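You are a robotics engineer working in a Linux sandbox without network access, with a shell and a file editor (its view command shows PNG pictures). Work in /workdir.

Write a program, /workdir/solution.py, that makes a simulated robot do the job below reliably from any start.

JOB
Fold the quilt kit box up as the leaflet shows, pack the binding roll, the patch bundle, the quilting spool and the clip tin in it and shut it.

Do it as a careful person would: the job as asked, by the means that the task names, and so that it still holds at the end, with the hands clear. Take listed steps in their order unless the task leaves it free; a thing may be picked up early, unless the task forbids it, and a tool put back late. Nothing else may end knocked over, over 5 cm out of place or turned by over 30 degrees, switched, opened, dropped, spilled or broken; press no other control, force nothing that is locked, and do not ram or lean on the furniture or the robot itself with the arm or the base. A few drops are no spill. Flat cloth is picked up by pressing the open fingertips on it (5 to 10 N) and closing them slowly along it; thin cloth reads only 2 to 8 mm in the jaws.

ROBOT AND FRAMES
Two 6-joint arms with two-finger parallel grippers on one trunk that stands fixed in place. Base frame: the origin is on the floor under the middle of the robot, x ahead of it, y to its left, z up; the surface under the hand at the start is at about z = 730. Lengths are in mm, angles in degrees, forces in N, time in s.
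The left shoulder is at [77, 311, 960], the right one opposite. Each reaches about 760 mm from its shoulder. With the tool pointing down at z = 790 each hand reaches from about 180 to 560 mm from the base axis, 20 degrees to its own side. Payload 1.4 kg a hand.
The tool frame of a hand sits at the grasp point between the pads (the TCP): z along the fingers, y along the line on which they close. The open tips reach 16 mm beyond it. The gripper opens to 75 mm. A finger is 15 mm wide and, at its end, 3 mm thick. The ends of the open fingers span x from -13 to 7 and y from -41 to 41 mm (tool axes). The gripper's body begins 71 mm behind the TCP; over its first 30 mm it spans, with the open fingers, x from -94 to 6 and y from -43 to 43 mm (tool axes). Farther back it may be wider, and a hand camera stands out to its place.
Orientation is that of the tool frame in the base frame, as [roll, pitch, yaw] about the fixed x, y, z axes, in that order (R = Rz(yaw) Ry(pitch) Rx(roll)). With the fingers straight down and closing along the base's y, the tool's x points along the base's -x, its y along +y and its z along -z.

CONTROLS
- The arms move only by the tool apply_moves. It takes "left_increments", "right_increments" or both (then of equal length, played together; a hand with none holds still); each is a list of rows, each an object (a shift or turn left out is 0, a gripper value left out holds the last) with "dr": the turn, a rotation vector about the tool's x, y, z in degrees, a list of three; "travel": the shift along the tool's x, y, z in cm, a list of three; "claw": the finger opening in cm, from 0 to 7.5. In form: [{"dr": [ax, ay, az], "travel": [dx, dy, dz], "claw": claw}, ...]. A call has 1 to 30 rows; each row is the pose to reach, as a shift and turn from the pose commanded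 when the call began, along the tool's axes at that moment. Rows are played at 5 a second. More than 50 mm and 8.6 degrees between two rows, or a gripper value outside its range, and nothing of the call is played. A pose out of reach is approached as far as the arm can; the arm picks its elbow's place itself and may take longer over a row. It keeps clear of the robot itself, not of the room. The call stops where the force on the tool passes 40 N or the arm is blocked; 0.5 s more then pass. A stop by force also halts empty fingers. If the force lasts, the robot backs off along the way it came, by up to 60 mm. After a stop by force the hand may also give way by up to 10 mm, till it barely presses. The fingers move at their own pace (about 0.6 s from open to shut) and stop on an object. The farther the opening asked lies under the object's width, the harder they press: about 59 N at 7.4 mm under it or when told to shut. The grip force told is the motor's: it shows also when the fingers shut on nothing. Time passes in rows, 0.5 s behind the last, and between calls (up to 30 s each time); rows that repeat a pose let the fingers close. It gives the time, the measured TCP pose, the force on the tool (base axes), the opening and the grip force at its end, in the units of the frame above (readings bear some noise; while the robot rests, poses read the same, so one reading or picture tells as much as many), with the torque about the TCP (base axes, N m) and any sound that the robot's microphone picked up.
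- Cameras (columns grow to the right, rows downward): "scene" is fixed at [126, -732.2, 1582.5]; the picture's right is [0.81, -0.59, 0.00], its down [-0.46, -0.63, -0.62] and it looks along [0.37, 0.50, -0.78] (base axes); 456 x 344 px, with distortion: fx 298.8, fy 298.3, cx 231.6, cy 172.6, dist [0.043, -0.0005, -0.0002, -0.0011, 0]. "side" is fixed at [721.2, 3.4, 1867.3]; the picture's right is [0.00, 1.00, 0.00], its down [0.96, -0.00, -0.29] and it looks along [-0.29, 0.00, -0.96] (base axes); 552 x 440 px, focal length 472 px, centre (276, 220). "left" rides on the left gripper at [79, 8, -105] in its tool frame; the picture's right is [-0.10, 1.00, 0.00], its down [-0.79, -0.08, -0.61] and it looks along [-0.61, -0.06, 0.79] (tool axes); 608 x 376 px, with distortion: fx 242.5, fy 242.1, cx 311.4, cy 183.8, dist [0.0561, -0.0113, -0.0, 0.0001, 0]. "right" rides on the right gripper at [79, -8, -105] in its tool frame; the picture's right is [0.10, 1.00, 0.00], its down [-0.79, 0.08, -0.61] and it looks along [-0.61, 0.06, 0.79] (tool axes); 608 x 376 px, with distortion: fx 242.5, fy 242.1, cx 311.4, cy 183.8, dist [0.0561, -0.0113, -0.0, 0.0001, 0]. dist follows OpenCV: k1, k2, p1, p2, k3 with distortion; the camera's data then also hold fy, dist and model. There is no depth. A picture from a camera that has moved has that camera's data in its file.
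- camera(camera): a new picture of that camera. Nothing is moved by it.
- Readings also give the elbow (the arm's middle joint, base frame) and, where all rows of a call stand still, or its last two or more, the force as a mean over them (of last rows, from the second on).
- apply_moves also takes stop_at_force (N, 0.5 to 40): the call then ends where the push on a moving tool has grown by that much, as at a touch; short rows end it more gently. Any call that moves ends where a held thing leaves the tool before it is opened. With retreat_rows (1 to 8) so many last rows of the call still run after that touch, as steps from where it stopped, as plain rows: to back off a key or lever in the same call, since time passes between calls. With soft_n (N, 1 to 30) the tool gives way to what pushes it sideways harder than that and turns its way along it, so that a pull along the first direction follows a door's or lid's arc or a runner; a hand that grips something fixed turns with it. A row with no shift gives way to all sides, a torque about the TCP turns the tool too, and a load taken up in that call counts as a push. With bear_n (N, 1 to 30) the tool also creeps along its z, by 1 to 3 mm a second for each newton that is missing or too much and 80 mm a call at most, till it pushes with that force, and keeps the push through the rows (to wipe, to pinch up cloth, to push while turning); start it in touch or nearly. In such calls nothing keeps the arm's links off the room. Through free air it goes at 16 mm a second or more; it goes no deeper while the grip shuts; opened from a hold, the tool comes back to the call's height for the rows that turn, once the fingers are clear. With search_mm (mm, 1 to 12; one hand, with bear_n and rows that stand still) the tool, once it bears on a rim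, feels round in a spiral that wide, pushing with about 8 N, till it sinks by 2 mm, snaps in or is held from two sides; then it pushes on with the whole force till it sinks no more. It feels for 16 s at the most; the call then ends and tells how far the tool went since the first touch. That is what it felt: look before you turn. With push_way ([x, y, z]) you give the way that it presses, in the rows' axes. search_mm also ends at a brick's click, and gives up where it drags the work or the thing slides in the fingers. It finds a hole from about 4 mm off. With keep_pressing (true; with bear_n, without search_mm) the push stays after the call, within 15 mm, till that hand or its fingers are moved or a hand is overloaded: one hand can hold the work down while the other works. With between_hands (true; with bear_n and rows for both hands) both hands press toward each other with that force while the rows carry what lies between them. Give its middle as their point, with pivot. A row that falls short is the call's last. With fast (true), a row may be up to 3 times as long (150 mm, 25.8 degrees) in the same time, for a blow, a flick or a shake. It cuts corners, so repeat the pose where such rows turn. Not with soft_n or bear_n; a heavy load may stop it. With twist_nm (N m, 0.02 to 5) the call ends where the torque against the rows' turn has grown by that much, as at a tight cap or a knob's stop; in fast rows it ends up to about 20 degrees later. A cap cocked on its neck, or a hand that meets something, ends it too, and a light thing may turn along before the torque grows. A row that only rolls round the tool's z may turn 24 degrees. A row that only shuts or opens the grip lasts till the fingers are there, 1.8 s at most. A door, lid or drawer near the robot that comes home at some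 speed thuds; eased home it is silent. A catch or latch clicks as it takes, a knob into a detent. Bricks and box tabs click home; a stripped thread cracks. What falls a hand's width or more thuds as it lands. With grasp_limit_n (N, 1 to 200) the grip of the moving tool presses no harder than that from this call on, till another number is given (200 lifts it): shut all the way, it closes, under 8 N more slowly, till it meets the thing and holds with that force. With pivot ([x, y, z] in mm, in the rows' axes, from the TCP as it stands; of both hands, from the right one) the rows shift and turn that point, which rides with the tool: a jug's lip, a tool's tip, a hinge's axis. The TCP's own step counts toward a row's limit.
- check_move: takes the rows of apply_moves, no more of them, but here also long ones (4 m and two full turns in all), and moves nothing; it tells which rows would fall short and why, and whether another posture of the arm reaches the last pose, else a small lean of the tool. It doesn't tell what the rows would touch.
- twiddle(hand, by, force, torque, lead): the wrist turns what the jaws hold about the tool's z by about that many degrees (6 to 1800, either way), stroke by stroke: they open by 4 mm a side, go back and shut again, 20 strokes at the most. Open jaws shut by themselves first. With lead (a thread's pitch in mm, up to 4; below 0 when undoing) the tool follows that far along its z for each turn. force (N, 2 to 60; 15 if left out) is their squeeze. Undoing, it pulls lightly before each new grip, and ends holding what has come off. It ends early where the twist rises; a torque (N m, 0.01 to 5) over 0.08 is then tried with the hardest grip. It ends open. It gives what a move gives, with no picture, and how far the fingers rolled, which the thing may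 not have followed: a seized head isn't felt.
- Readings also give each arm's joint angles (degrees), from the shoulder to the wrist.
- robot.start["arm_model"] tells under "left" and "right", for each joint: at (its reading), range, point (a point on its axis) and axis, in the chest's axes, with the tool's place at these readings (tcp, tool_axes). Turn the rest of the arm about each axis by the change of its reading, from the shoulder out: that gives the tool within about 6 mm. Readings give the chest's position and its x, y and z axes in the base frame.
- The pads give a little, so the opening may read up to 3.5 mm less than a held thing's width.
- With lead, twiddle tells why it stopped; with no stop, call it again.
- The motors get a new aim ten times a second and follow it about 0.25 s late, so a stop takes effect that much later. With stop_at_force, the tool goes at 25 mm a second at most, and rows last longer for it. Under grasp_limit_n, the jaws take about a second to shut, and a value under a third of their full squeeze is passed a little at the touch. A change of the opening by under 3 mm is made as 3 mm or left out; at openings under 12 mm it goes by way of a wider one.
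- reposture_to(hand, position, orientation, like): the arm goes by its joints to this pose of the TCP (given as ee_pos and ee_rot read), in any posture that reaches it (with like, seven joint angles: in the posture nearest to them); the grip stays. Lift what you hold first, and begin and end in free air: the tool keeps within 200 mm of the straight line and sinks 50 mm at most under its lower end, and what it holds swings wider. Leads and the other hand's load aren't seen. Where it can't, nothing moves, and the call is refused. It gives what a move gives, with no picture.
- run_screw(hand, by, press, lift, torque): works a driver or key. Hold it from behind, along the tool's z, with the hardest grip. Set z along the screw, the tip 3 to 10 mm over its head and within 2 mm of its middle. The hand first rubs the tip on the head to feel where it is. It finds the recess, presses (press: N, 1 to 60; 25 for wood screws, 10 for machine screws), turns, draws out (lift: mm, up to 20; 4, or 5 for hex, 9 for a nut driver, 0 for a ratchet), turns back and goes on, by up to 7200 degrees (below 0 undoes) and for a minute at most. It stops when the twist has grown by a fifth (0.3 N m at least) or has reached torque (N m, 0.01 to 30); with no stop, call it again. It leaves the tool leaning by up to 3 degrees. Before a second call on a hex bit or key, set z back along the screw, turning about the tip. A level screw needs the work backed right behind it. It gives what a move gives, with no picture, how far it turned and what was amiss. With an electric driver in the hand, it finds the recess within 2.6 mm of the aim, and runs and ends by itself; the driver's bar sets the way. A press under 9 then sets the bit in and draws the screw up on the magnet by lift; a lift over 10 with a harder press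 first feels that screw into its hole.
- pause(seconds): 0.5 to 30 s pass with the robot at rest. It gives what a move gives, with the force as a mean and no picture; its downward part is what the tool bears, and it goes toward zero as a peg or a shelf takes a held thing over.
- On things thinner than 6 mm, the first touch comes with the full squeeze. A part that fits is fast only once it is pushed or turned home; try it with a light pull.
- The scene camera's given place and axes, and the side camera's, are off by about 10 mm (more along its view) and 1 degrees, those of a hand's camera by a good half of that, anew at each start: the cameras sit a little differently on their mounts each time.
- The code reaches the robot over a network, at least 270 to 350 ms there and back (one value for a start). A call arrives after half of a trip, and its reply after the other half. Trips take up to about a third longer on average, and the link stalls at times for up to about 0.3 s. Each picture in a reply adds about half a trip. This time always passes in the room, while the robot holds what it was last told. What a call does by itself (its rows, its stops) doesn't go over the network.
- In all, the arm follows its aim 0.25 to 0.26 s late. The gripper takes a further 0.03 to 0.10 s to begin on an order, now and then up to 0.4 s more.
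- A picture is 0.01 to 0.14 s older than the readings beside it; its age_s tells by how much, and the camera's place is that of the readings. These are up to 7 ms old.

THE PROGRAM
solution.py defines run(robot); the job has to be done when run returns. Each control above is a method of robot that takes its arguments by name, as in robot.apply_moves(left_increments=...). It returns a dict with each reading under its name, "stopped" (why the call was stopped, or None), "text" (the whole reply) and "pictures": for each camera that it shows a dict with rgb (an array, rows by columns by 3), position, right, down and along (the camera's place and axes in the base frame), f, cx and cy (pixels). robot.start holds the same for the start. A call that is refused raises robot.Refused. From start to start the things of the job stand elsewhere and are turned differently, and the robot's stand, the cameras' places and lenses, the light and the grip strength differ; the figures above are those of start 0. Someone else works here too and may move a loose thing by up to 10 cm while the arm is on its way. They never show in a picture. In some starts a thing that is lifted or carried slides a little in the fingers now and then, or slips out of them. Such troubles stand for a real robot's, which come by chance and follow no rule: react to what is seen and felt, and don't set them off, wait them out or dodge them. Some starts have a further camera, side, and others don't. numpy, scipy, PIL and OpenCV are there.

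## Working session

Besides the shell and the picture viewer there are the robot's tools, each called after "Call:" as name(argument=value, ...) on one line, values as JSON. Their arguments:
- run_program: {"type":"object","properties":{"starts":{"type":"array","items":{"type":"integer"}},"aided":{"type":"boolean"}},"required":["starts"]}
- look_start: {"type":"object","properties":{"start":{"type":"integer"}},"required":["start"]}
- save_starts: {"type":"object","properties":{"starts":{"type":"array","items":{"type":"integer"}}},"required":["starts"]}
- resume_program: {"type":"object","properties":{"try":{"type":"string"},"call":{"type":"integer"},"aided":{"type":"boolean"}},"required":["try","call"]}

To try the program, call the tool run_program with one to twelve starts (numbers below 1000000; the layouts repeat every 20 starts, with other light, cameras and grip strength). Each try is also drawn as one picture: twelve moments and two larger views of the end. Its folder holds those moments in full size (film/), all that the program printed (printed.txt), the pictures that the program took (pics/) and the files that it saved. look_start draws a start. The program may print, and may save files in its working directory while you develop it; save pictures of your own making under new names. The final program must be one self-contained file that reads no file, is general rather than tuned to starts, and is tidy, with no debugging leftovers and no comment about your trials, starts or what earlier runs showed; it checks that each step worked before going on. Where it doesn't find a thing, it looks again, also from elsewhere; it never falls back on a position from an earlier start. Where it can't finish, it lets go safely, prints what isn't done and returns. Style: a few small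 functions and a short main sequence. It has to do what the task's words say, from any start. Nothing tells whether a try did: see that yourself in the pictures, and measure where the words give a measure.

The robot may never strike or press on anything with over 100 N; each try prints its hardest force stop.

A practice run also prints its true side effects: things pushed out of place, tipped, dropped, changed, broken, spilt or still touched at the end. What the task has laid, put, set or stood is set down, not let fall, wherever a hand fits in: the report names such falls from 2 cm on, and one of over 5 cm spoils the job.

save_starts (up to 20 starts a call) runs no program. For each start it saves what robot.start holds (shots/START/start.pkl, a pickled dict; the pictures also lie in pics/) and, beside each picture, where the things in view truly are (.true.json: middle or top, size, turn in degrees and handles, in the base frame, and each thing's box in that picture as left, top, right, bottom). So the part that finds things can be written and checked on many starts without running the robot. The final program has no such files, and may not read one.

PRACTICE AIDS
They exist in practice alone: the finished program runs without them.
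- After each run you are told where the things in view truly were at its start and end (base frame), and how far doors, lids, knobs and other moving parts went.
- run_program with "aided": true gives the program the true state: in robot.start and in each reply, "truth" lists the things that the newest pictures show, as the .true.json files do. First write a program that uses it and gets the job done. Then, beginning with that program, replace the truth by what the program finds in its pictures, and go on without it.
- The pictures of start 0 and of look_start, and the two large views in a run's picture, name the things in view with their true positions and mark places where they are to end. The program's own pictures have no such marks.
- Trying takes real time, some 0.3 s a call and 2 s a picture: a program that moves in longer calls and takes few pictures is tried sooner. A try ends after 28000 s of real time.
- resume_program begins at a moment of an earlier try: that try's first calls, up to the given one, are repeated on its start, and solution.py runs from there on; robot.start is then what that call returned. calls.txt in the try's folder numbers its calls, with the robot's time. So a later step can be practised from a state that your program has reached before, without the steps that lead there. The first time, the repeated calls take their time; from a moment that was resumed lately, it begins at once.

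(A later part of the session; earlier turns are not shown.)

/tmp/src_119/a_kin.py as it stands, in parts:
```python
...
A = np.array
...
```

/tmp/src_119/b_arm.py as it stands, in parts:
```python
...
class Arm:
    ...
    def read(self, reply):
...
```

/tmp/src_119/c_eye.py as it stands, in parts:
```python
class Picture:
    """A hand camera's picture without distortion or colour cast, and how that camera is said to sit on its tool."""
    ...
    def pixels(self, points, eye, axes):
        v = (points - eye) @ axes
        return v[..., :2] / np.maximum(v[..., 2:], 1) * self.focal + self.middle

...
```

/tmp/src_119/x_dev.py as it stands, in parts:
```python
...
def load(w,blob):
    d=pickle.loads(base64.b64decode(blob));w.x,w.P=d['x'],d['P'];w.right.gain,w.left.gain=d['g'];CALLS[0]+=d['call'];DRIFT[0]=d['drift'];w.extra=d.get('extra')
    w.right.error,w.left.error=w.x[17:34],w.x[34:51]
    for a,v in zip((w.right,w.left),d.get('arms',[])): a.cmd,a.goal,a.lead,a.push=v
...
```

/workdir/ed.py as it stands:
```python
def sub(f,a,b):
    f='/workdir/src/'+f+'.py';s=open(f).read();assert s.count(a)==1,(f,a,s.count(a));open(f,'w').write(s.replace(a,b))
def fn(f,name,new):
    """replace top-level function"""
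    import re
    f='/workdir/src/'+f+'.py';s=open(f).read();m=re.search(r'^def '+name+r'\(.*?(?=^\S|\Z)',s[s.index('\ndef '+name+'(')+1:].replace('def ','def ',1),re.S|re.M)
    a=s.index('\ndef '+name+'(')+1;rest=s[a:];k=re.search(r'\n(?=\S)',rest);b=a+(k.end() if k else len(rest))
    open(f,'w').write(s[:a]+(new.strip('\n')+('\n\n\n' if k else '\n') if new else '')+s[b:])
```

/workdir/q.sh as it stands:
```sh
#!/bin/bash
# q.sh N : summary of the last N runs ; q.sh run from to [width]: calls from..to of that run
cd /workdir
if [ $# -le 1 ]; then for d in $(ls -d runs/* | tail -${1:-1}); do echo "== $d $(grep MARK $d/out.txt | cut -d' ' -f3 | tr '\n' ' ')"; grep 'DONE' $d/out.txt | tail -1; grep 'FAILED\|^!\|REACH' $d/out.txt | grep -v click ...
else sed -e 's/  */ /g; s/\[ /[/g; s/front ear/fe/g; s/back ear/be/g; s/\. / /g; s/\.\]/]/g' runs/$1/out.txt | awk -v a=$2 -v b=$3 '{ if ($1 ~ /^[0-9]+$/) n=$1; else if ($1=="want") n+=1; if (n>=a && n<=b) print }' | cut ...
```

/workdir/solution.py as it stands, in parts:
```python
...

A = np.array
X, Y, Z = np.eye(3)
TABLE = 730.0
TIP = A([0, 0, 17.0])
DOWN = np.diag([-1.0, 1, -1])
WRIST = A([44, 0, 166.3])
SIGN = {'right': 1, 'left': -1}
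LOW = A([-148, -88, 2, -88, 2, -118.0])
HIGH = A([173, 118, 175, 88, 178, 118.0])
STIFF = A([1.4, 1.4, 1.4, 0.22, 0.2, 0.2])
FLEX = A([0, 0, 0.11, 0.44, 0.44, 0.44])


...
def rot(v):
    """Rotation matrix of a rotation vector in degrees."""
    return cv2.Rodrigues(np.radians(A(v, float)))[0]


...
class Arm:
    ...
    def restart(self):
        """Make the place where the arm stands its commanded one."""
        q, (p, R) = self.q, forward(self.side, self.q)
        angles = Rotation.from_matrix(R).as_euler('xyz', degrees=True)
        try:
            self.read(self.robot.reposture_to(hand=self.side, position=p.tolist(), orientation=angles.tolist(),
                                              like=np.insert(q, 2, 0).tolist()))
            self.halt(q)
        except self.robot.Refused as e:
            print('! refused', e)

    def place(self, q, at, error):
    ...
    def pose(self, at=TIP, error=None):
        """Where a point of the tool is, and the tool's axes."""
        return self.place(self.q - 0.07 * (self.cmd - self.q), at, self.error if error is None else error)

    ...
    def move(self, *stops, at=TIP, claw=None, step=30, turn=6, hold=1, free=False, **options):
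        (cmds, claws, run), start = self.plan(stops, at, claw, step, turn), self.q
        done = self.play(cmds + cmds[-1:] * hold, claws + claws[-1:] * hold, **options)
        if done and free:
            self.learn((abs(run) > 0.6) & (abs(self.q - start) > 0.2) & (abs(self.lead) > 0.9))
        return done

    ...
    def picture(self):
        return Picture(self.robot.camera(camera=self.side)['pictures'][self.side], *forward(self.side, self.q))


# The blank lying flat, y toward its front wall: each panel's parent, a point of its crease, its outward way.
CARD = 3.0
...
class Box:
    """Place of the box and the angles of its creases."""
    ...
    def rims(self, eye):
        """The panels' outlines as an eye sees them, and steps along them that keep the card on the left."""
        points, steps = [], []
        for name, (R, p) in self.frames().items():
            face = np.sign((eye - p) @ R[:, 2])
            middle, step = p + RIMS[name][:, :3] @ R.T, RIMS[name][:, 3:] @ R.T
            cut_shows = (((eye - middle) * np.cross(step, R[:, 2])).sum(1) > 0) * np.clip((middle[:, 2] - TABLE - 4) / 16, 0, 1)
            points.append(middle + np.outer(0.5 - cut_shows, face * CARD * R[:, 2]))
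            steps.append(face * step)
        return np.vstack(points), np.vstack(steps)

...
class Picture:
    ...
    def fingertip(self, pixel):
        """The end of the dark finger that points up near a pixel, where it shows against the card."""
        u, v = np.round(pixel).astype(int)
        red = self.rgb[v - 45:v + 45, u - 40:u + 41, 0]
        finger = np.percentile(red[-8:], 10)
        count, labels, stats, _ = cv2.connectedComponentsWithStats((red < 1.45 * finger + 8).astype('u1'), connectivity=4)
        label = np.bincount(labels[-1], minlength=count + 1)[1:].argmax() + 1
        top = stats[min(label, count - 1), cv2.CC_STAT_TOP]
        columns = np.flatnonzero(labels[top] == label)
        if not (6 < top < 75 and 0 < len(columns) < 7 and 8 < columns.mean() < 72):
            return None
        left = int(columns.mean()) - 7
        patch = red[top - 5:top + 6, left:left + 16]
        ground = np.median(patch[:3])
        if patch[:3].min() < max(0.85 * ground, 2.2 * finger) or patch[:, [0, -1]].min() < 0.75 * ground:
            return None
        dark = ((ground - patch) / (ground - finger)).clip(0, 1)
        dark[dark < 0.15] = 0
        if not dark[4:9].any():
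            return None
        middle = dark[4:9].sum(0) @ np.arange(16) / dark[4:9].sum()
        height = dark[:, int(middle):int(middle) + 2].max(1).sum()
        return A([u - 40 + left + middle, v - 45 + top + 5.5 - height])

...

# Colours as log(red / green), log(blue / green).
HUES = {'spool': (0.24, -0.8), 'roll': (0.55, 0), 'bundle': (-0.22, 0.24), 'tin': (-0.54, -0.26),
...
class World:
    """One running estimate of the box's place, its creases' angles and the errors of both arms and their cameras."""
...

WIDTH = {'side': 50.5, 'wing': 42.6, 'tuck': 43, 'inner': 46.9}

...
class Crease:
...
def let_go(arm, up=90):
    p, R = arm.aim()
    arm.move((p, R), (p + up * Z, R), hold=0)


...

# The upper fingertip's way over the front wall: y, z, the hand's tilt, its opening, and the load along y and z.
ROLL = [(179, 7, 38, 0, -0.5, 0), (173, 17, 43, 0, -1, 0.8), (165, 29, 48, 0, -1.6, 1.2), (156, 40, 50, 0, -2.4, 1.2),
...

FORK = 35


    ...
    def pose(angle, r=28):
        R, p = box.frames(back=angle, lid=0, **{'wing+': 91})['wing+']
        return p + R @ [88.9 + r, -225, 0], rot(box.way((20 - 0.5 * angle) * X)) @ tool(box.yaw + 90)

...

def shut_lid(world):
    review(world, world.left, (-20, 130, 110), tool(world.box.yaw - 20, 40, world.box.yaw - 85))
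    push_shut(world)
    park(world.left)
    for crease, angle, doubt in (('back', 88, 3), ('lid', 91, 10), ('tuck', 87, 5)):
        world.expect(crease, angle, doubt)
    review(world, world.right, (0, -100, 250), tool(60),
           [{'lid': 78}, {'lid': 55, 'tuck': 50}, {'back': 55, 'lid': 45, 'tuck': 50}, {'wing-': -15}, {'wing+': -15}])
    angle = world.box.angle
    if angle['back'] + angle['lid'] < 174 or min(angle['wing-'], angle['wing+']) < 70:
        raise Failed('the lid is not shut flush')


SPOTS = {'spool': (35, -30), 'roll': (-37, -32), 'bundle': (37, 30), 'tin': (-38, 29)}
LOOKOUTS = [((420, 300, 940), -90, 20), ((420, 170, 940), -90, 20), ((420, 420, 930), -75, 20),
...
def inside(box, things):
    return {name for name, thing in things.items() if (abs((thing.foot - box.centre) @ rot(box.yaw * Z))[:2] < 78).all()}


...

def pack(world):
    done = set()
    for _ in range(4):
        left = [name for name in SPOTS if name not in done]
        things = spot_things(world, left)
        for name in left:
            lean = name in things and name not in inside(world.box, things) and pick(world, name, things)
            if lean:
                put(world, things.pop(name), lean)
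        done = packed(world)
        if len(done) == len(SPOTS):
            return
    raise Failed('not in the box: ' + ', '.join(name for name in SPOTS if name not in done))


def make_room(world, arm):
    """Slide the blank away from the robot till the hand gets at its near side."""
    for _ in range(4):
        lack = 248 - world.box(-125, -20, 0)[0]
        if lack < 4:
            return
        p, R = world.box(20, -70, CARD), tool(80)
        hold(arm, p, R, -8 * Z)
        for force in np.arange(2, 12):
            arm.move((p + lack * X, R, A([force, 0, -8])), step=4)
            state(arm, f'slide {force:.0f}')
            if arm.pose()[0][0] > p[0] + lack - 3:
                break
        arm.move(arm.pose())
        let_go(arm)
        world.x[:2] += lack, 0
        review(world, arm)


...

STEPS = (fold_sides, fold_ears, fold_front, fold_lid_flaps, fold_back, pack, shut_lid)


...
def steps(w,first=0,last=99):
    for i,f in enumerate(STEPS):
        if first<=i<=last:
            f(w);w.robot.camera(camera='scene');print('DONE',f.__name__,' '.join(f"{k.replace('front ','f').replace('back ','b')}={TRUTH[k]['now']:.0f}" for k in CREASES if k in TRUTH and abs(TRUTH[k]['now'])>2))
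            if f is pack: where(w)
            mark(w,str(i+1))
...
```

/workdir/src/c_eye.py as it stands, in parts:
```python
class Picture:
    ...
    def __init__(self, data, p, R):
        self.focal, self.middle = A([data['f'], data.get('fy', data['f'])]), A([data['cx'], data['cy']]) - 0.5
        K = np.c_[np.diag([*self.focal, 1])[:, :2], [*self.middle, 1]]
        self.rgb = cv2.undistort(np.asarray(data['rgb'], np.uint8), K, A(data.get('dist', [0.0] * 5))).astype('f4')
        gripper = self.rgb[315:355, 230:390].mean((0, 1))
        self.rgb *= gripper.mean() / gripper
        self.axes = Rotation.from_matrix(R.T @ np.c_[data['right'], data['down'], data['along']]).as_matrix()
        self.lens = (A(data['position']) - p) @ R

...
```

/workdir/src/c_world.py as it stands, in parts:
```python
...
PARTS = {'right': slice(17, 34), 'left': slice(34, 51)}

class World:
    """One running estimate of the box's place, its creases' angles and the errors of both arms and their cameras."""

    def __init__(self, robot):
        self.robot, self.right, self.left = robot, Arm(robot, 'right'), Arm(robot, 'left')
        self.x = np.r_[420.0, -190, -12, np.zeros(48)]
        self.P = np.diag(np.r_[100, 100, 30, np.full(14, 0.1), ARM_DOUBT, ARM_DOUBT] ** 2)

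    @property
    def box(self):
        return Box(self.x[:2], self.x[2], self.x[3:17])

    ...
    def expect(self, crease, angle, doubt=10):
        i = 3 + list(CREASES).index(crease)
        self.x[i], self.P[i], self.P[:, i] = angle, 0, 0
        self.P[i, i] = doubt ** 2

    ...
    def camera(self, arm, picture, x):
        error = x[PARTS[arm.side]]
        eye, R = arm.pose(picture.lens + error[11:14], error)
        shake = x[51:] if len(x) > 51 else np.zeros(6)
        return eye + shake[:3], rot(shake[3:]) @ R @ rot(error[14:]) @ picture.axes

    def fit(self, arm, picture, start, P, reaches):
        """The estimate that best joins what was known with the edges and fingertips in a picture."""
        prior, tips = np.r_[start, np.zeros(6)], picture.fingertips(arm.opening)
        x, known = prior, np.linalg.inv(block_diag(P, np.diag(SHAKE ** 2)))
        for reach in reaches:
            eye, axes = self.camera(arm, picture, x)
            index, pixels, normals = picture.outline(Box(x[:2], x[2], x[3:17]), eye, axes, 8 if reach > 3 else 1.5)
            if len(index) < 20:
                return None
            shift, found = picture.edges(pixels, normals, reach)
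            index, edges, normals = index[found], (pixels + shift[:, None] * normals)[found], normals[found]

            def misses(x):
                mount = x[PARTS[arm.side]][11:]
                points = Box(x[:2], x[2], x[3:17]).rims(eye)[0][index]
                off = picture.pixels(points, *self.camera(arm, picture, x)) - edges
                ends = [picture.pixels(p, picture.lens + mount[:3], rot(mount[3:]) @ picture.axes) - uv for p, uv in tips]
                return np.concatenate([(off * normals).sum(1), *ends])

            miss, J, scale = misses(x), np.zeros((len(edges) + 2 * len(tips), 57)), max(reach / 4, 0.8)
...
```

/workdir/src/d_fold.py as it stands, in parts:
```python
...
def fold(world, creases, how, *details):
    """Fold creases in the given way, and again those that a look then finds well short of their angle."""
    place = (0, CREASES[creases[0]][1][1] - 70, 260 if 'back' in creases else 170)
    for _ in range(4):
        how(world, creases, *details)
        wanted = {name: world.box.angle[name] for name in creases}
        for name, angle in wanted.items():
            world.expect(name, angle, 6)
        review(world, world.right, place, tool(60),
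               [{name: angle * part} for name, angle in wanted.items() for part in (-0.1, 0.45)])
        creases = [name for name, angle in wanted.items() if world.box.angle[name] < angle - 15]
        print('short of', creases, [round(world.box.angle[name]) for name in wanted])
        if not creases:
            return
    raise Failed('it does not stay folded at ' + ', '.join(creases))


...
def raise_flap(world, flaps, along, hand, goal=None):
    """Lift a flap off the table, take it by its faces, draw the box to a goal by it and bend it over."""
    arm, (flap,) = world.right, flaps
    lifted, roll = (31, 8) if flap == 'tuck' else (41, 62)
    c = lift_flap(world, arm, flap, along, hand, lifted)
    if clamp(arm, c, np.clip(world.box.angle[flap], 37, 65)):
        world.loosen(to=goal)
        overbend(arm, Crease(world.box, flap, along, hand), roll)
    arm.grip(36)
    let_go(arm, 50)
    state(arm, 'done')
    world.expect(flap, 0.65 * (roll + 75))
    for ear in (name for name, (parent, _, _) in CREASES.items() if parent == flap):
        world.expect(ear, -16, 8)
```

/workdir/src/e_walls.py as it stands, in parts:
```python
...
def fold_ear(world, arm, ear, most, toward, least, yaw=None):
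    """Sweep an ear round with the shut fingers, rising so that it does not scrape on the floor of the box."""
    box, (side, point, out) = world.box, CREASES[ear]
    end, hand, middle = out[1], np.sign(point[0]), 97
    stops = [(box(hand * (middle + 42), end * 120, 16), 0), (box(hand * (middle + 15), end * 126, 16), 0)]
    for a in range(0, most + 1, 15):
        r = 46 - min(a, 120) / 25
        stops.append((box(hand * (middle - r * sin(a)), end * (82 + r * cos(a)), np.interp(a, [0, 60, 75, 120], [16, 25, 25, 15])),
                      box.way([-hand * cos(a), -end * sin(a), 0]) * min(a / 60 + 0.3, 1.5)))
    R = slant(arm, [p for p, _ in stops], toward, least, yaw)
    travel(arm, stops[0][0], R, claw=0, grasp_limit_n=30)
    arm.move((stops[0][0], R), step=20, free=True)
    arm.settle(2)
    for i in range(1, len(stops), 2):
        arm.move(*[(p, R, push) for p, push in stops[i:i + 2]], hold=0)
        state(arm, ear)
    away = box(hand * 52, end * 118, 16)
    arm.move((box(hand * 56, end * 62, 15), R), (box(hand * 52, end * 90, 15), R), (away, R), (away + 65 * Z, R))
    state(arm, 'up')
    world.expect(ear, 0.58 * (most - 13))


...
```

View /workdir/m.jpg

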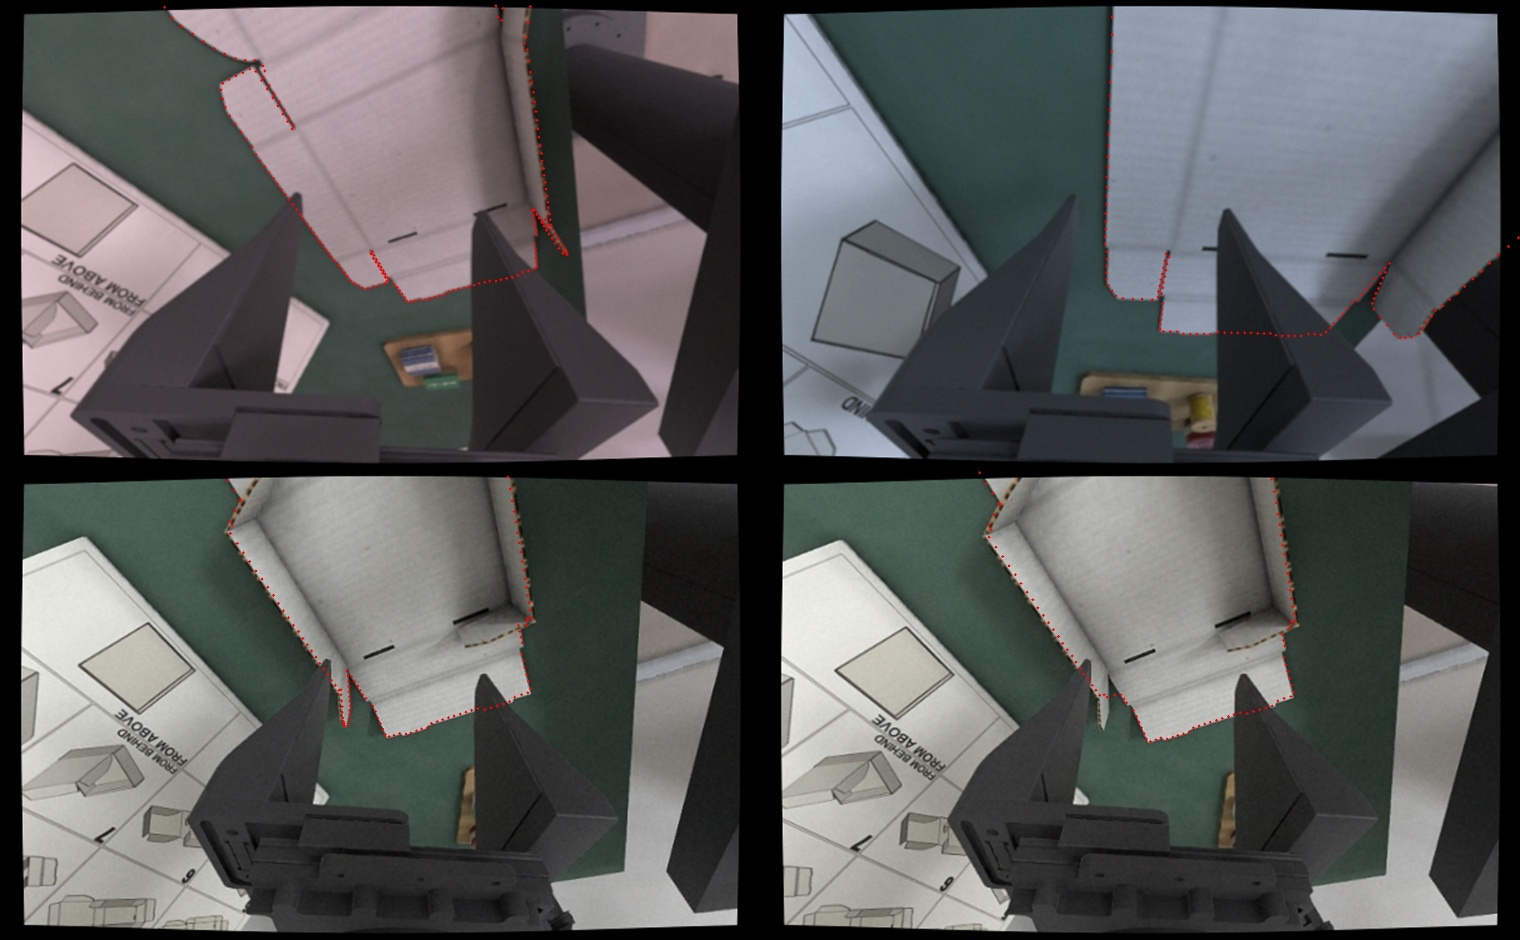

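```bash
cd /workdir && grep -a "DONE fold_sides" runs/12[4]*/out.txt runs/119*/out.txt | cut -c6-140; for r in 124_start3 124_start15 124_start18 119_start6; do grep -a -m2 "front ear+ l" runs/$r/out.txt | sed 's/  */ /g' | cut -c1-130; done; grep -a "look l" runs/124_start6/out.txt | sed 's/  */ /g' | cut -c1-150; cat > t.py <<'E'
import glob,pickle
exec(''.join(open(f).read() for f in sorted(glob.glob('src/[a-h]_*.py'))))
np.set_printoptions(precision=1,suppress=True,linewidth=170)
for f in sorted(glob.glob('shots/*/start.pkl'),key=lambda s:int(s.split('/')[1])):
    s=pickle.load(open(f,'rb'));o=[]
    for side in('left','right'):
        R=Rotation.from_euler('xyz',s[side+'_ee_rot'],degrees=True).as_matrix()
        P=Picture(s['pictures'][side],A(s[side+'_ee_pos']),R)
        o.append(P.pixels(A([6,0,-75.]),P.lens,P.axes).round())
    print(f.split('/')[1],*o,P.lens,P.focal[0],P.rgb.shape[:2])
for r in('124_start6','119_start6'): print(pickle.load(open(f'runs/{r}/ck_2.pkl','rb'))['x'][34:])
E
python3 t.py
```

```text
124_start11/out.txt:DONE fold_sides side-=89 fear-=-17 bear-=-17 side+=90 fear+=-22 bear+=-22
124_start14/out.txt:DONE fold_sides side-=88 fear-=-14 bear-=-15 side+=90 fear+=-22 bear+=-22
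124_start15/out.txt:DONE fold_sides side-=88 fear-=-17 bear-=-18 side+=90 fear+=-21 bear+=-21
124_start16/out.txt:DONE fold_sides side-=88 fear-=-15 bear-=-16 side+=89 fear+=-22 bear+=-22
124_start18/out.txt:DONE fold_sides side-=88 fear-=-15 bear-=-15 side+=89 fear+=-21 bear+=-22
124_start3/out.txt:DONE fold_sides side-=89 fear-=-18 bear-=-18 side+=90 fear+=-23 bear+=-23
124_start6/out.txt:DONE fold_sides side-=89 fear-=-16 bear-=-17 side+=89 fear+=-23 bear+=-24
119_start12/out.txt:DONE fold_sides side-=88 fear-=-17 bear-=-18 side+=90 fear+=-23 bear+=-23
119_start14/out.txt:DONE fold_sides side-=88 fear-=-17 bear-=-18 side+=89 fear+=-22 bear+=-22
119_start19/out.txt:DONE fold_sides side-=89 fear-=-18 bear-=-18 side+=90 fear+=-22 bear+=-22
119_start6/out.txt:DONE fold_sides side-=88 fear-=-15 bear-=-16 side+=89 fear+=-24 bear+=-24
119_start7/out.txt:DONE fold_sides side-=89 fear-=-18 bear-=-18 side+=90 fear+=-22 bear+=-22
119_start8/out.txt:DONE fold_sides side-=88 fear-=-18 bear-=-18 side+=90 fear+=-22 bear+=-22
119_start9/out.txt:DONE fold_sides side-=89 fear-=-19 bear-=-20 side+=90 fear+=-23 bear+=-23
235 front ear+ l [ 95.5 135.1 8.6] F [ 9. -5. -3.] w 0.0 g 3 front ear+=14 d [-0.7 8.4 0. ] 
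236 front ear+ l [ 73.1 125.2 12.3] F [ 9. -6. -4.] w 0.0 g 4 front ear+=39 d [-0.7 8.4 0. ] 
239 front ear+ l [ 94.9 133. 11.4] F [10. -6. -3.] w 0.0 g 29 front ear+=15 d [10.6 2.8 -1. ] 
240 front ear+ l [ 75.1 122.5 14.7] F [10. -7. -3.] w 0.0 g 29 front ear+=39 d [10.6 2.8 -1. ] 
252 front ear+ l [ 94.9 133.8 10.4] F [ 9. -5. -2.] w 0.0 g 32 front ear+=15 d [ 6.1 2.4 -0.5] 
253 front ear+ l [ 72.6 124.8 11.4] F [10. -6. -4.] w 0.0 g 32 front ear+=39 d [ 6.1 2.4 -0.5] 
241 front ear+ l [117.2 117.3 49.9] F [ 8. -2. 4.] w 0.0 g 2 front ear+=-14 d [10.2 6.6 -0. ] 
242 front ear+ l [ 94. 116.4 49.9] F [ 8. -1. 4.] w 0.0 g 2 side+=92 front ear+=12 d [10.2 6.6 -0. ] 
170 look l 160 1 [ 382. -213.9 0.4] moved [-1.1 1.1 0.2] d [ 2. 0.4 -0.7] inner=33(29) back ear-=-20(-17)
173 look l 108 0 [ 380.1 -217.6 -0. ] moved [-1.9 -3.7 -0.4] d [ 3.9 4.2 -0.3] inner=33(29) back ear-=-20(-17)
176 look l 122 5 [ 379.4 -217.4 -0.1] moved [-0.7 0.2 -0.1] d [ 4.6 3.9 -0.2] inner=33(29) back ear-=-20(-17)
179 look l 174 1 [ 379.2 -216.5 -0.2] moved [-0.2 0.9 -0. ] d [ 4.8 3.1 -0.2] inner=33(29)
0 [307. 323.] [316. 323.] [  78.5   -8.4 -104.9] 242.5 (376, 608)
1 [306. 325.] [314. 322.] [  78.5   -8.2 -105.2] 242.5 (376, 608)
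2 [306. 323.] [316. 322.] [  78.5   -8.5 -104.9] 242.5 (376, 608)
3 [306. 322.] [316. 322.] [  78.6   -8.5 -105. ] 242.5 (376, 608)
4 [306. 323.] [316. 323.] [  78.8   -8.5 -104.8] 242.5 (376, 608)
5 [306. 323.] [315. 322.] [  78.6   -8.5 -105.1] 242.5 (376, 608)
6 [306. 323.] [316. 322.] [  78.5   -8.5 -105. ] 242.5 (376, 608)
7 [306. 323.] [315. 322.] [  78.7   -8.4 -105.1] 242.5 (376, 608)
8 [306. 323.] [315. 322.] [  78.4   -8.5 -105.1] 242.5 (376, 608)
9 [306. 322.] [317. 323.] [  78.6   -8.7 -104.9] 242.5 (376, 608)
10 [306. 324.] [315. 323.] [  78.5   -8.3 -105.1] 242.5 (376, 608)
11 [305. 323.] [316. 323.] [  78.7   -8.5 -105. ] 242.5 (376, 608)
12 [306. 322.] [316. 322.] [  78.6   -8.7 -105.1] 242.5 (376, 608)
13 [306. 323.] [316. 324.] [  78.3   -8.4 -104.7] 242.5 (376, 608)
14 [306. 324.] [315. 324.] [  78.2   -8.3 -104.7] 242.5 (376, 608)
15 [306. 323.] [316. 323.] [  78.8   -8.7 -105. ] 242.5 (376, 608)
16 [307. 323.] [317. 323.] [  78.5   -8.7 -104.8] 242.5 (376, 608)
17 [306. 321.] [316. 321.] [  78.3   -8.3 -105. ] 242.5 (376, 608)
18 [306. 322.] [317. 322.] [  78.1   -8.7 -105.1] 242.5 (376, 608)
19 [306. 322.] [314. 323.] [  78.5   -8.3 -104.8] 242.5 (376, 608)
[-0.5  0.5  0.1  4.7 -0.7 -4.5  3.2 -0.1 -2.7  0.1 -0.4  0.9 -7.8 -6.3  0.4 -0.3  0.4]
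[-0.5  0.5  0.2  4.6 -0.7 -4.5  3.4 -0.2 -1.7  0.1 -0.4  1.1 -8.  -6.1  0.4 -0.3  0.3]
```

```bash
cd /workdir && cat > t.py <<'E'
import glob,json,cv2,numpy as np
np.set_printoptions(precision=0,suppress=True,linewidth=170)
for r in sorted(glob.glob('runs/124_*')):
  for side in('right','left'):
    o=[]
    for f in sorted(glob.glob(r+f'/pics/*_{side}.png')):
        im=cv2.imread(f)[...,::-1]
        K=np.array([[242.5,0,311],[0,242,183.5],[0,0,1]])
        im=cv2.undistort(np.ascontiguousarray(im),K,np.array([0.0561,-0.0113,0,0,0])).astype('f4')
        a=im[315:355,230:390].mean((0,1));a=a/a.mean()
        g=cv2.blur(im[330:355,150:470],(7,7))+1;b=np.median(g/g.mean(2,keepdims=True),(0,1))
        o.append([a[0]/a[1],a[2]/a[1],b[0]/b[1],b[2]/b[1]])
    o=100*np.log(o);print(r[5:],side[0],len(o),np.median(o,0),abs(o-np.median(o,0)).max(0))
E
python3 t.py
```

```text
124_start11 r 42 [  2. -10.   2.  -8.] [5. 3. 1. 4.]
124_start11 l 23 [ 1. -9.  1. -8.] [2. 2. 1. 2.]
124_start13 r 21 [ 2. -7.  2. -4.] [12. 10.  1.  1.]
124_start13 l 2 [ 5. -6.  5. -5.] [0. 0. 0. 0.]
124_start14 r 42 [ 3. -4.  3. -4.] [1. 2. 1. 2.]
124_start14 l 21 [-13.   3. -15.   5.] [9. 6. 1. 2.]
124_start15 r 39 [ 3. -1.  3. -2.] [1. 2. 1. 2.]
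124_start15 l 24 [  5. -10.   5. -10.] [7. 6. 2. 4.]
124_start16 r 41 [ 1. -9.  1. -8.] [1. 2. 1. 2.]
124_start16 l 19 [ 2. -9.  1. -9.] [9. 8. 1. 4.]
124_start18 r 40 [-6. -2. -5. -0.] [3. 2. 1. 3.]
124_start18 l 19 [-0. -2. -1.  0.] [8. 8. 1. 3.]
124_start3 r 39 [  9. -13.   9. -10.] [9. 6. 2. 3.]
124_start3 l 19 [ 12. -10.  12. -10.] [1. 3. 1. 3.]
124_start6 r 22 [ 3. -3.  3. -3.] [1. 1. 1. 1.]
124_start6 l 6 [ 1. -4.  1. -4.] [0. 1. 1. 2.]
```

```bash
cd /workdir && python3 - <<'E'
from ed import *
sub('c_eye','''        gripper = self.rgb[315:355, 230:390].mean((0, 1))
        self.rgb *= gripper.mean() / gripper
''','''        gripper = cv2.blur(self.rgb[330:355, 150:470], (7, 7)) + 1
        self.rgb /= np.median(gripper / gripper.mean(2, keepdims=True), (0, 1))
''')
sub('d_fold','''(box(hand * (middle + 42), end * 120, 16), 0)''','''(box(hand * (middle + 51) + 6, end * 116, 16), 0)''')
sub('d_fold','''    for _ in range(4):
        how(world, creases, *details)
''','''    before = world.box.angle
    for _ in range(4):
        how(world, creases, *details)
''')
sub('d_fold','''[{name: angle * part} for name, angle in wanted.items() for part in (-0.1, 0.45)]''','''[{name: angle} for name in creases for angle in (before[name], 0.45 * wanted[name])]''')
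sub('d_fold','''world.expect(ear, -16, 8)''','''world.expect(ear, -19, 8)''')
E
cat mv.py; python3 mv.py '1*' | cut -c1-150 | tail -30
```

```text
import pickle,glob,sys,numpy as np
for d in sorted(glob.glob('runs/'+sys.argv[1])):
    try: L=pickle.load(open(d+'/log.pkl','rb'))
    except Exception: continue
    last={}
    for e in L:
        o=e['o']
        for t in o.get('truth') or []:
            n=t['name']
            if n in('quilt kit box','quilting spool','binding roll','patch bundle','clip tin','parts board'):
                c=np.array(t['centre'])
                if n in last and np.linalg.norm(c-last[n][0])>12:
                    dist=min(np.linalg.norm(np.array(oo[s+'_ee_pos'])-cc) for s in('left','right') for oo,cc in((o,c),(last[n][1],last[n][0])))
                    low=min(oo[s+'_ee_pos'][2] for s in('left','right') for oo in(o,last[n][1]))
                    if (dist>45 and n!='quilt kit box') or low>795: print(d[5:],n,round(o['clock']),last[n][0],c,round(dist),t.get('tilt'))
                last[n]=c,o
103_start16 quilt kit box 561 [ 378. -214.  791.] [ 445. -202.  812.] 86 1
103_start16 quilt kit box 562 [ 445. -202.  812.] [ 448. -200.  789.] 90 1
108_start16 quilting spool 1015 [326. 117. 755.] [347. 171. 755.] 64 0
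108_start16 patch bundle 1121 [ 425. -156.  750.] [ 405. -135.  744.] 57 0
110_start3 quilting spool 991 [449. 198. 755.] [496. 187. 755.] 65 0
111_start0 quilt kit box 594 [ 398. -195.  783.] [ 427. -174.  806.] 74 12
111_start0 quilt kit box 597 [ 427. -174.  806.] [ 438. -180.  787.] 76 9
111_start1 patch bundle 1200 [367. 302. 749.] [356. 274. 749.] 55 0
111_start11 quilt kit box 498 [ 374. -287.  731.] [ 374. -283.  750.] 97 13
111_start11 quilt kit box 506 [ 374. -284.  747.] [ 374. -286.  732.] 98 0
111_start11 quilt kit box 542 [ 374. -286.  732.] [ 372. -323.  732.] 119 0
111_start4 binding roll 1158 [342.  88. 753.] [353. 146. 753.] 90 0
113_start5 quilt kit box 583 [ 369. -244.  785.] [ 432. -225.  801.] 84 15
113_start5 quilt kit box 585 [ 432. -225.  801.] [ 435. -224.  773.] 87 15
124_start15 patch bundle 1297 [450.  43. 745.] [417.  16. 741.] 86 0Traceback (most recent call last):
  File "<stdin>", line 7, in <module>
  File "/workdir/ed.py", line 2, in sub
    f='/workdir/src/'+f+'.py';s=open(f).read();assert s.count(a)==1,(f,a,s.count(a));open(f,'w').write(s.replace(a,b))
                                                      ^^^^^^^^^^^^^
AssertionError: ('/workdir/src/d_fold.py', '(box(hand * (middle + 42), end * 120, 16), 0)', 0)
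```

```bash
cd /workdir && python3 - <<'E'
from ed import *
sub('e_walls','''(box(hand * (middle + 42), end * 120, 16), 0)''','''(box(hand * (middle + 51) + 6, end * 116, 16), 0)''')
sub('d_fold','''    for _ in range(4):
        how(world, creases, *details)
''','''    before = world.box.angle
    for _ in range(4):
        how(world, creases, *details)
''')
sub('d_fold','''[{name: angle * part} for name, angle in wanted.items() for part in (-0.1, 0.45)]''','''[{name: angle} for name in creases for angle in (before[name], 0.45 * wanted[name])]''')
sub('d_fold','''world.expect(ear, -16, 8)''','''world.expect(ear, -19, 8)''')
E
a=$(grep 'MARK 5' runs/124_start15/out.txt | cut -d' ' -f3); b=$(grep 'MARK 6' runs/124_start15/out.txt | cut -d' ' -f3); ./q.sh 124_start15 $((a+30)) $b 400 | sed 's/ d \[.*//' | cut -c1-150; cat runs/124_start15/printed.txt | head; ls runs/124_start15 | grep -v '^v' | tr '\n' ' '
```

```text
601 view r[-6,1,0] 0.2 b[-9,-10,0] 7.2 t[3,-10,0] 4.3
603 down (np.float64(-58.79071738896192), 22) l [44.2 265.4 24.3] F [-7 4 2] w 70.1 g 0
605 gripped l [43.2 265.9 44.5] F [-1 2 -4] w 47.0 g 14
slant 22
612 set l [-39.1 -34.2 24 ] F [-0 -1 7] w 47.0 g 14
619 view b[-5,1,0] 0.3 t[-2,0,0] 2.1
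625 view b[-6,0,0] 0.6 t[-2,0,0] 1.9
627 down (np.float64(-10.683491368474279), 22) l [133.5 371.6 19.4] F [-7 2 3] w 74.9 g 0
629 gripped l [133.3 371.4 39.4] F [-0 0 -4] w 52.2 g 15
slant 22
! 630 left ['stopped in row 11 (left hand): the held thing left the tool; the commanded pose is now the measured one']
636 view b[-15,0,8] 7.2 t[-4,1,0] 0.8
643 view t[-5,1,0] 0.4
645 down (np.float64(72.0391964852804), 22) l [64.1 362.5 19.7] F [1 -0 4] w 65.0 g 0
647 gripped l [58.3 364.3 37 ] F [-1 -1 -5] w 42.6 g 14
slant 22
651 set l [-37.5 27.7 16.2] F [1 -1 6] w 42.6 g 14
657 view s[-1,2,-3] 0.7 r[0,-14,-3] 2.4 b[-2,0,0] 1.6 t[-2,-4,-3] 0.4
660 view s[-3,1,-3] 2.0 r[-7,-21,-3] 3.7 b[-6,6,8] 1.7
664 view s[-4,-3,-3] 1.5 r[-9,-33,-3] 4.5 b[-5,-1,0] 0.8 t[-6,-50,-3] 6.0
668 view s[1,-5,-3] 1.7 r[-9,-37,-3] 5.1 b[-6,-1,0] 0.9 t[-5,-47,-3] 4.9
673 view s[4,-39,-3] 2.2 r[-17,-62,-3] 10.9 b[-5,-3,0] 0.9
675 down (np.float64(-65.18871701136675), 22) l [40.5 137 12 ] F [-5 5 1] w 74.6 g 0
677 gripped l [40 138.5 30.6] F [-0 1 -4] w 52.5 g 15
slant 22
681 set l [37.1 30 16.6] F [2 -2 7] w 52.5 g 14
687 view s[-1,1,-3] 0.6 r[0,-15,-3] 2.5 b[3,-9,-3] 1.9 t[-2,-4,-3] 0.5
DONE pack front=90 top=83 inner=96 back=31 tuck=56 side-=90 fear-=90 bear-=92 wing-=90 side+=90 fear+=90 bear+=93 wing+=90
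{'spool': ([34.0, -32.0, 20.0], -39.0, 0), 'roll': ([-41.0, -36.0, 18.0], -51.0, 0), 'bundle': ([35.0, 29.0, 14.0], -90.0, 0), 'tin': ([-38.0, 24.0, 1
MARK 6 688
calls.txt ck_1.pkl ck_2.pkl ck_3.pkl ck_4.pkl ck_5.pkl ck_6.pkl ck_7.pkl ck_over.pkl film film.png log.pkl out.txt pics printed.txt solution.py 
```

```bash
cd /workdir && python3 - <<'E'
from ed import *
sub('a_kin','''import re

''','''"""Folds the quilt kit box up, packs the four things in it and shuts it.

Lengths are in mm, angles in degrees and forces in N.
"""
import re
from contextlib import suppress

''')
sub('a_kin','''A = np.array
X, Y, Z = np.eye(3)
TABLE = 730.0
TIP = A([0, 0, 17.0])
DOWN = np.diag([-1.0, 1, -1])
WRIST = A([44, 0, 166.3])
SIGN = {'right': 1, 'left': -1}
LOW = A([-148, -88, 2, -88, 2, -118.0])
HIGH = A([173, 118, 175, 88, 178, 118.0])
STIFF = A([1.4, 1.4, 1.4, 0.22, 0.2, 0.2])
FLEX = A([0, 0, 0.11, 0.44, 0.44, 0.44])
''','''# ---- The arms ----

A = np.array
X, Y, Z = np.eye(3)
TABLE = 730.0
TIP = A([0, 0, 17.0])  # the fingers' ends, from the TCP
WRIST = A([44, 0, 166.3])  # the TCP, from the wrist
DOWN = np.diag([-1.0, 1, -1])
SIGN = {'right': 1, 'left': -1}
LOW = A([-148, -88, 2, -88, 2, -118.0])
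HIGH = A([173, 118, 175, 88, 178, 118.0])
STIFF = A([1.4, 1.4, 1.4, 0.22, 0.2, 0.2])  # N m for each degree that a motor trails its command
FLEX = A([0, 0, 0.11, 0.44, 0.44, 0.44])  # degrees of sag for each N m, which the readings don't show
''')
sub('b_arm','''        try:
            self.read(self.robot.reposture_to''','''        with suppress(self.robot.Refused):
            self.read(self.robot.reposture_to''')
sub('b_arm','''        except self.robot.Refused as e:
            print('! refused', e)
''','')
sub('c_box','''# The blank lying flat''','''# ---- Seeing the box ----

# The blank lying flat''')
sub('c_things','''# Colours as log''','''# ---- Seeing the things ----

# Colours as log''')
sub('d_fold','''WIDTH = {''','''# ---- Folding flaps and ears ----

WIDTH = {''')
sub('e_walls','''# The upper fingertip's way''','''# ---- The front wall ----

# The upper fingertip's way''')
sub('f_lid','''FORK = 35
''','''# ---- The back wall and the lid ----

FORK = 35  # the opening with which one finger rests on the lid and the other on its tuck
''')
sub('g_pack','''SPOTS = {''','''# ---- Packing ----

# Where each thing goes in the box, and the places, turns and tilts from which the left hand looks for them.
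SPOTS = {''')
sub('h_main','''def make_room''','''# ---- The job ----

def make_room''')
sub('h_main','''STEPS = (fold_sides, fold_ears, fold_front, fold_lid_flaps, fold_back, pack, shut_lid)
''','''def clear_hand(arm):
    """Set down what a hand carries, let go and lift it."""
    p, R = arm.pose()
    if arm.opening > 15 and arm.squeeze > 8:
        arm.move((A([*p[:2], TABLE + 5]), R), stop_at_force=12)
    if arm.pose()[0][2] < TABLE + 130:
        arm.move((*arm.pose(), 0, arm.opening + 14), grasp_limit_n=200)
        let_go(arm)


STEPS = {'stand the sides up': fold_sides, 'turn the ears in': fold_ears, 'lock the front wall': fold_front,
         'fold the flaps of the lid': fold_lid_flaps, 'raise the back wall': fold_back, 'pack the things': pack,
         'shut the lid': shut_lid}


def run(robot):
    world = World(robot)
    for done, step in enumerate(STEPS.values()):
        try:
            step(world)
        except (Failed, robot.Refused) as trouble:
            print(f'Stopped: {trouble}. Not done: {", ".join(list(STEPS)[done:])}.')
            for arm in (world.left, world.right):
                with suppress(robot.Refused):
                    clear_hand(arm)
            return
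    print('The box is folded, packed and shut.')
''')
sub('x_dev','enumerate(STEPS)','enumerate(STEPS.values())')
sub('f_lid','''def shut_lid(world):
''','''def shut_lid(world):
    """Shut the box, and see from above that its lid lies flush with the wings inside."""
''')
sub('g_pack','''def pack(world):
''','''def pack(world):
    """Put the things in the box, and again those that are then not seen in it."""
''')
E
cat > fin.py <<'E'
import glob,re
s=''.join(open(f).read() for f in sorted(glob.glob('/workdir/src/[a-h]_*.py')))
out=[l for l in s.split('\n') if not re.match(r"\s*(state\(|note\(|seen\(self|shown\(|mark\(|zero\(\)|print\('(slant|limit|no grip|short of|rests|DBG)|if .*: print\()",l)]
s=re.sub(r'\n{4,}','\n\n\n','\n'.join(out))
open('/workdir/solution.py','w').write(s);compile(s,'solution.py','exec')
print(len(out),'lines; long:',[(i+1,len(l)) for i,l in enumerate(s.split('\n')) if len(l)>120],[l.strip()[:60] for l in out if 'print(' in l])
E
python3 fin.py; python3 -m pyflakes solution.py 2>&1 | head
```

```text
1488 lines; long: [(380, 128), (478, 122), (565, 130), (633, 122), (778, 132), (828, 141), (830, 127), (866, 122), (893, 131), (938, 124), (939, 123), (961, 124), (971, 141), (1071, 121), (1103, 124), (1139, 135), (1251, 127), (1254, 136), (1257, 124), (1320, 121)] ['print(f\'Stopped: {trouble}. Not done: {", ".join(list(STEPS)', "print('The box is folded, packed and shut.')"]
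python3.13: No module named pyflakes
```

```bash
cd /workdir && python3 - <<'E'
from ed import *
sub('c_box','''            cut_shows = (((eye - middle) * np.cross(step, R[:, 2])).sum(1) > 0) * np.clip((middle[:, 2] - TABLE - 4) / 16, 0, 1)
''','''            raised = np.clip((middle[:, 2] - TABLE - 4) / 16, 0, 1)
            cut_shows = raised * (((eye - middle) * np.cross(step, R[:, 2])).sum(1) > 0)
''')
sub('c_eye','''        count, labels, stats, _ = cv2.connectedComponentsWithStats((red < 1.45 * finger + 8).astype('u1'), connectivity=4)
''','''        mask = (red < 1.45 * finger + 8).astype('u1')
        count, labels, stats, _ = cv2.connectedComponentsWithStats(mask, connectivity=4)
''')
sub('c_world','''                mount = x[PARTS[arm.side]][11:]
                points = Box(x[:2], x[2], x[3:17]).rims(eye)[0][index]
                off = picture.pixels(points, *self.camera(arm, picture, x)) - edges
                ends = [picture.pixels(p, picture.lens + mount[:3], rot(mount[3:]) @ picture.axes) - uv for p, uv in tips]
                return np.concatenate([(off * normals).sum(1), *ends])
''','''                error = x[PARTS[arm.side]]
                mount = picture.lens + error[11:14], rot(error[14:]) @ picture.axes
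                off = picture.pixels(box_of(x).rims(eye)[0][index], *self.camera(arm, picture, x)) - edges
                return np.concatenate([(off * normals).sum(1), *(picture.pixels(p, *mount) - uv for p, uv in tips)])
''')
s=open('src/c_world.py').read().replace('Box(x[:2], x[2], x[3:17])','box_of(x)').replace('Box(self.x[:2], self.x[2], self.x[3:17])','box_of(self.x)')
s=s.replace('''class World:
    """One running estimate of the box's place, its creases' angles and the errors of both arms and their cameras."""''','''def box_of(x):
    return Box(x[:2], x[2], x[3:17])


class World:
    """One running estimate x, with covariance P, of the box's place, its creases' angles and both arms' errors."""''')
open('src/c_world.py','w').write(s)
E
python3 fin.py; awk 'length>120{print NR": "$0}' solution.py
```

```text
1493 lines; long: [(567, 130), (783, 132), (833, 141), (835, 127), (871, 122), (898, 131), (943, 124), (944, 123), (966, 124), (976, 141), (1076, 121), (1108, 124), (1144, 135), (1256, 127), (1259, 136), (1262, 124), (1325, 121)] ['print(f\'Stopped: {trouble}. Not done: {", ".join(list(STEPS)', "print('The box is folded, packed and shut.')"]
567:         on_board = (norm(self.patch('board', TABLE + BOARD)[1] - middle) < 60).sum() > (2 if name == 'spool' else 0.6) * own.sum()
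783:     for x, y, yaw in {'right': ((-90, 0, 0), (-60, -110, 0), (-40, 70, -30)), 'left': ((-70, 170, -45), (-20, 200, -80))}[arm.side]:
833:     arm.move((hinge, c.axes(0.25 * roll), -Z), (nearer, c.axes(0.73 * roll), -2 * Z), (nearer, c.axes(roll), -5 * Z), at=at, step=12, turn=4)
835:     arm.move((nearer + Z, c.axes(roll / 2)), (hinge + 2 * Z, c.axes(roll / 6)), (hinge + Z, c.axes(0)), at=at, step=12, turn=5)
871:     tilt = next((t for t in range(least, 50, 3) if min(arm.solve(p, tool(yaw, t, toward))[1] for p in points) > room), 50)
898:         stops.append((box(hand * (middle - r * sin(a)), end * (82 + r * cos(a)), np.interp(a, [0, 60, 75, 120], [16, 25, 25, 15])),
943:         (145, 51, 50, 0, -3.2, 0.7), (132, 61, 50, 15, -3.3, 0), (117, 70, 50, 35, -3.3, -0.8), (100, 75, 50, 48, -3, -1.5),
944:         (83, 77, 52, 49, -2.8, -2), (69, 76, 52, 48, -2.8, -2.2), (60, 73, 52, 45, -3.6, -2.4), (55, 69, 47, 44, -3.5, -4),
966:         short = arm.bear(box(-56, y, z), tool(-165, tilt, -78), opening, at=at, more=force - load, most=14, hold=0, step=12)
976:     arm.move(*[(p + way, R) for way in A([(0, 3, 8), (0, 15, 35), (0, 60, 70), (40, 170, 110)])], claw=arm.opening + 12 * (arm.squeeze > 30))
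1076:     arm.move(*[(box(hand * x, y, z), R, 0, 48) for x, y, z in ((106, -62, 24), (108, -100, 40), (108, -110, 80))], at=at)
1108:     return p + R @ [0, -293, -CARD / 2] + box.way([0, 35 * cos(slope), -35 * sin(slope)]), tool(box.yaw, lean, box.yaw + 90)
1144:     for rise, bend, more in ((27, 78, 2.5), (27, 93, 2), (26, 102, 0.5), (25, 102, 0), (21, 102, -0.5), (17, 102, -0.5), (12, 100, 0)):
1256:             fingers = A([middle + x * heading(yaw) + y * (thing.width / 2 + 12) * R[:, 1] for x in (-18, 14) for y in (-1, 1)])
1259:             options.append((2 * min(room - 12, 0) + min(nearest - 205, 0) + clear - abs(yaw + 60) / 30 - abs(lean - 22) / 2, yaw, lean))
1262:         if arm.reaches((arm.aim()[0] + 20 * Z, between(arm.aim()[1], R, 0.5)), (middle - 70 * R[:, 2], R), (thing.foot, R)):
1325:     return {name for name, thing in things.items() if (abs((thing.foot - box.centre) @ rot(box.yaw * Z))[:2] < 78).all()}
```

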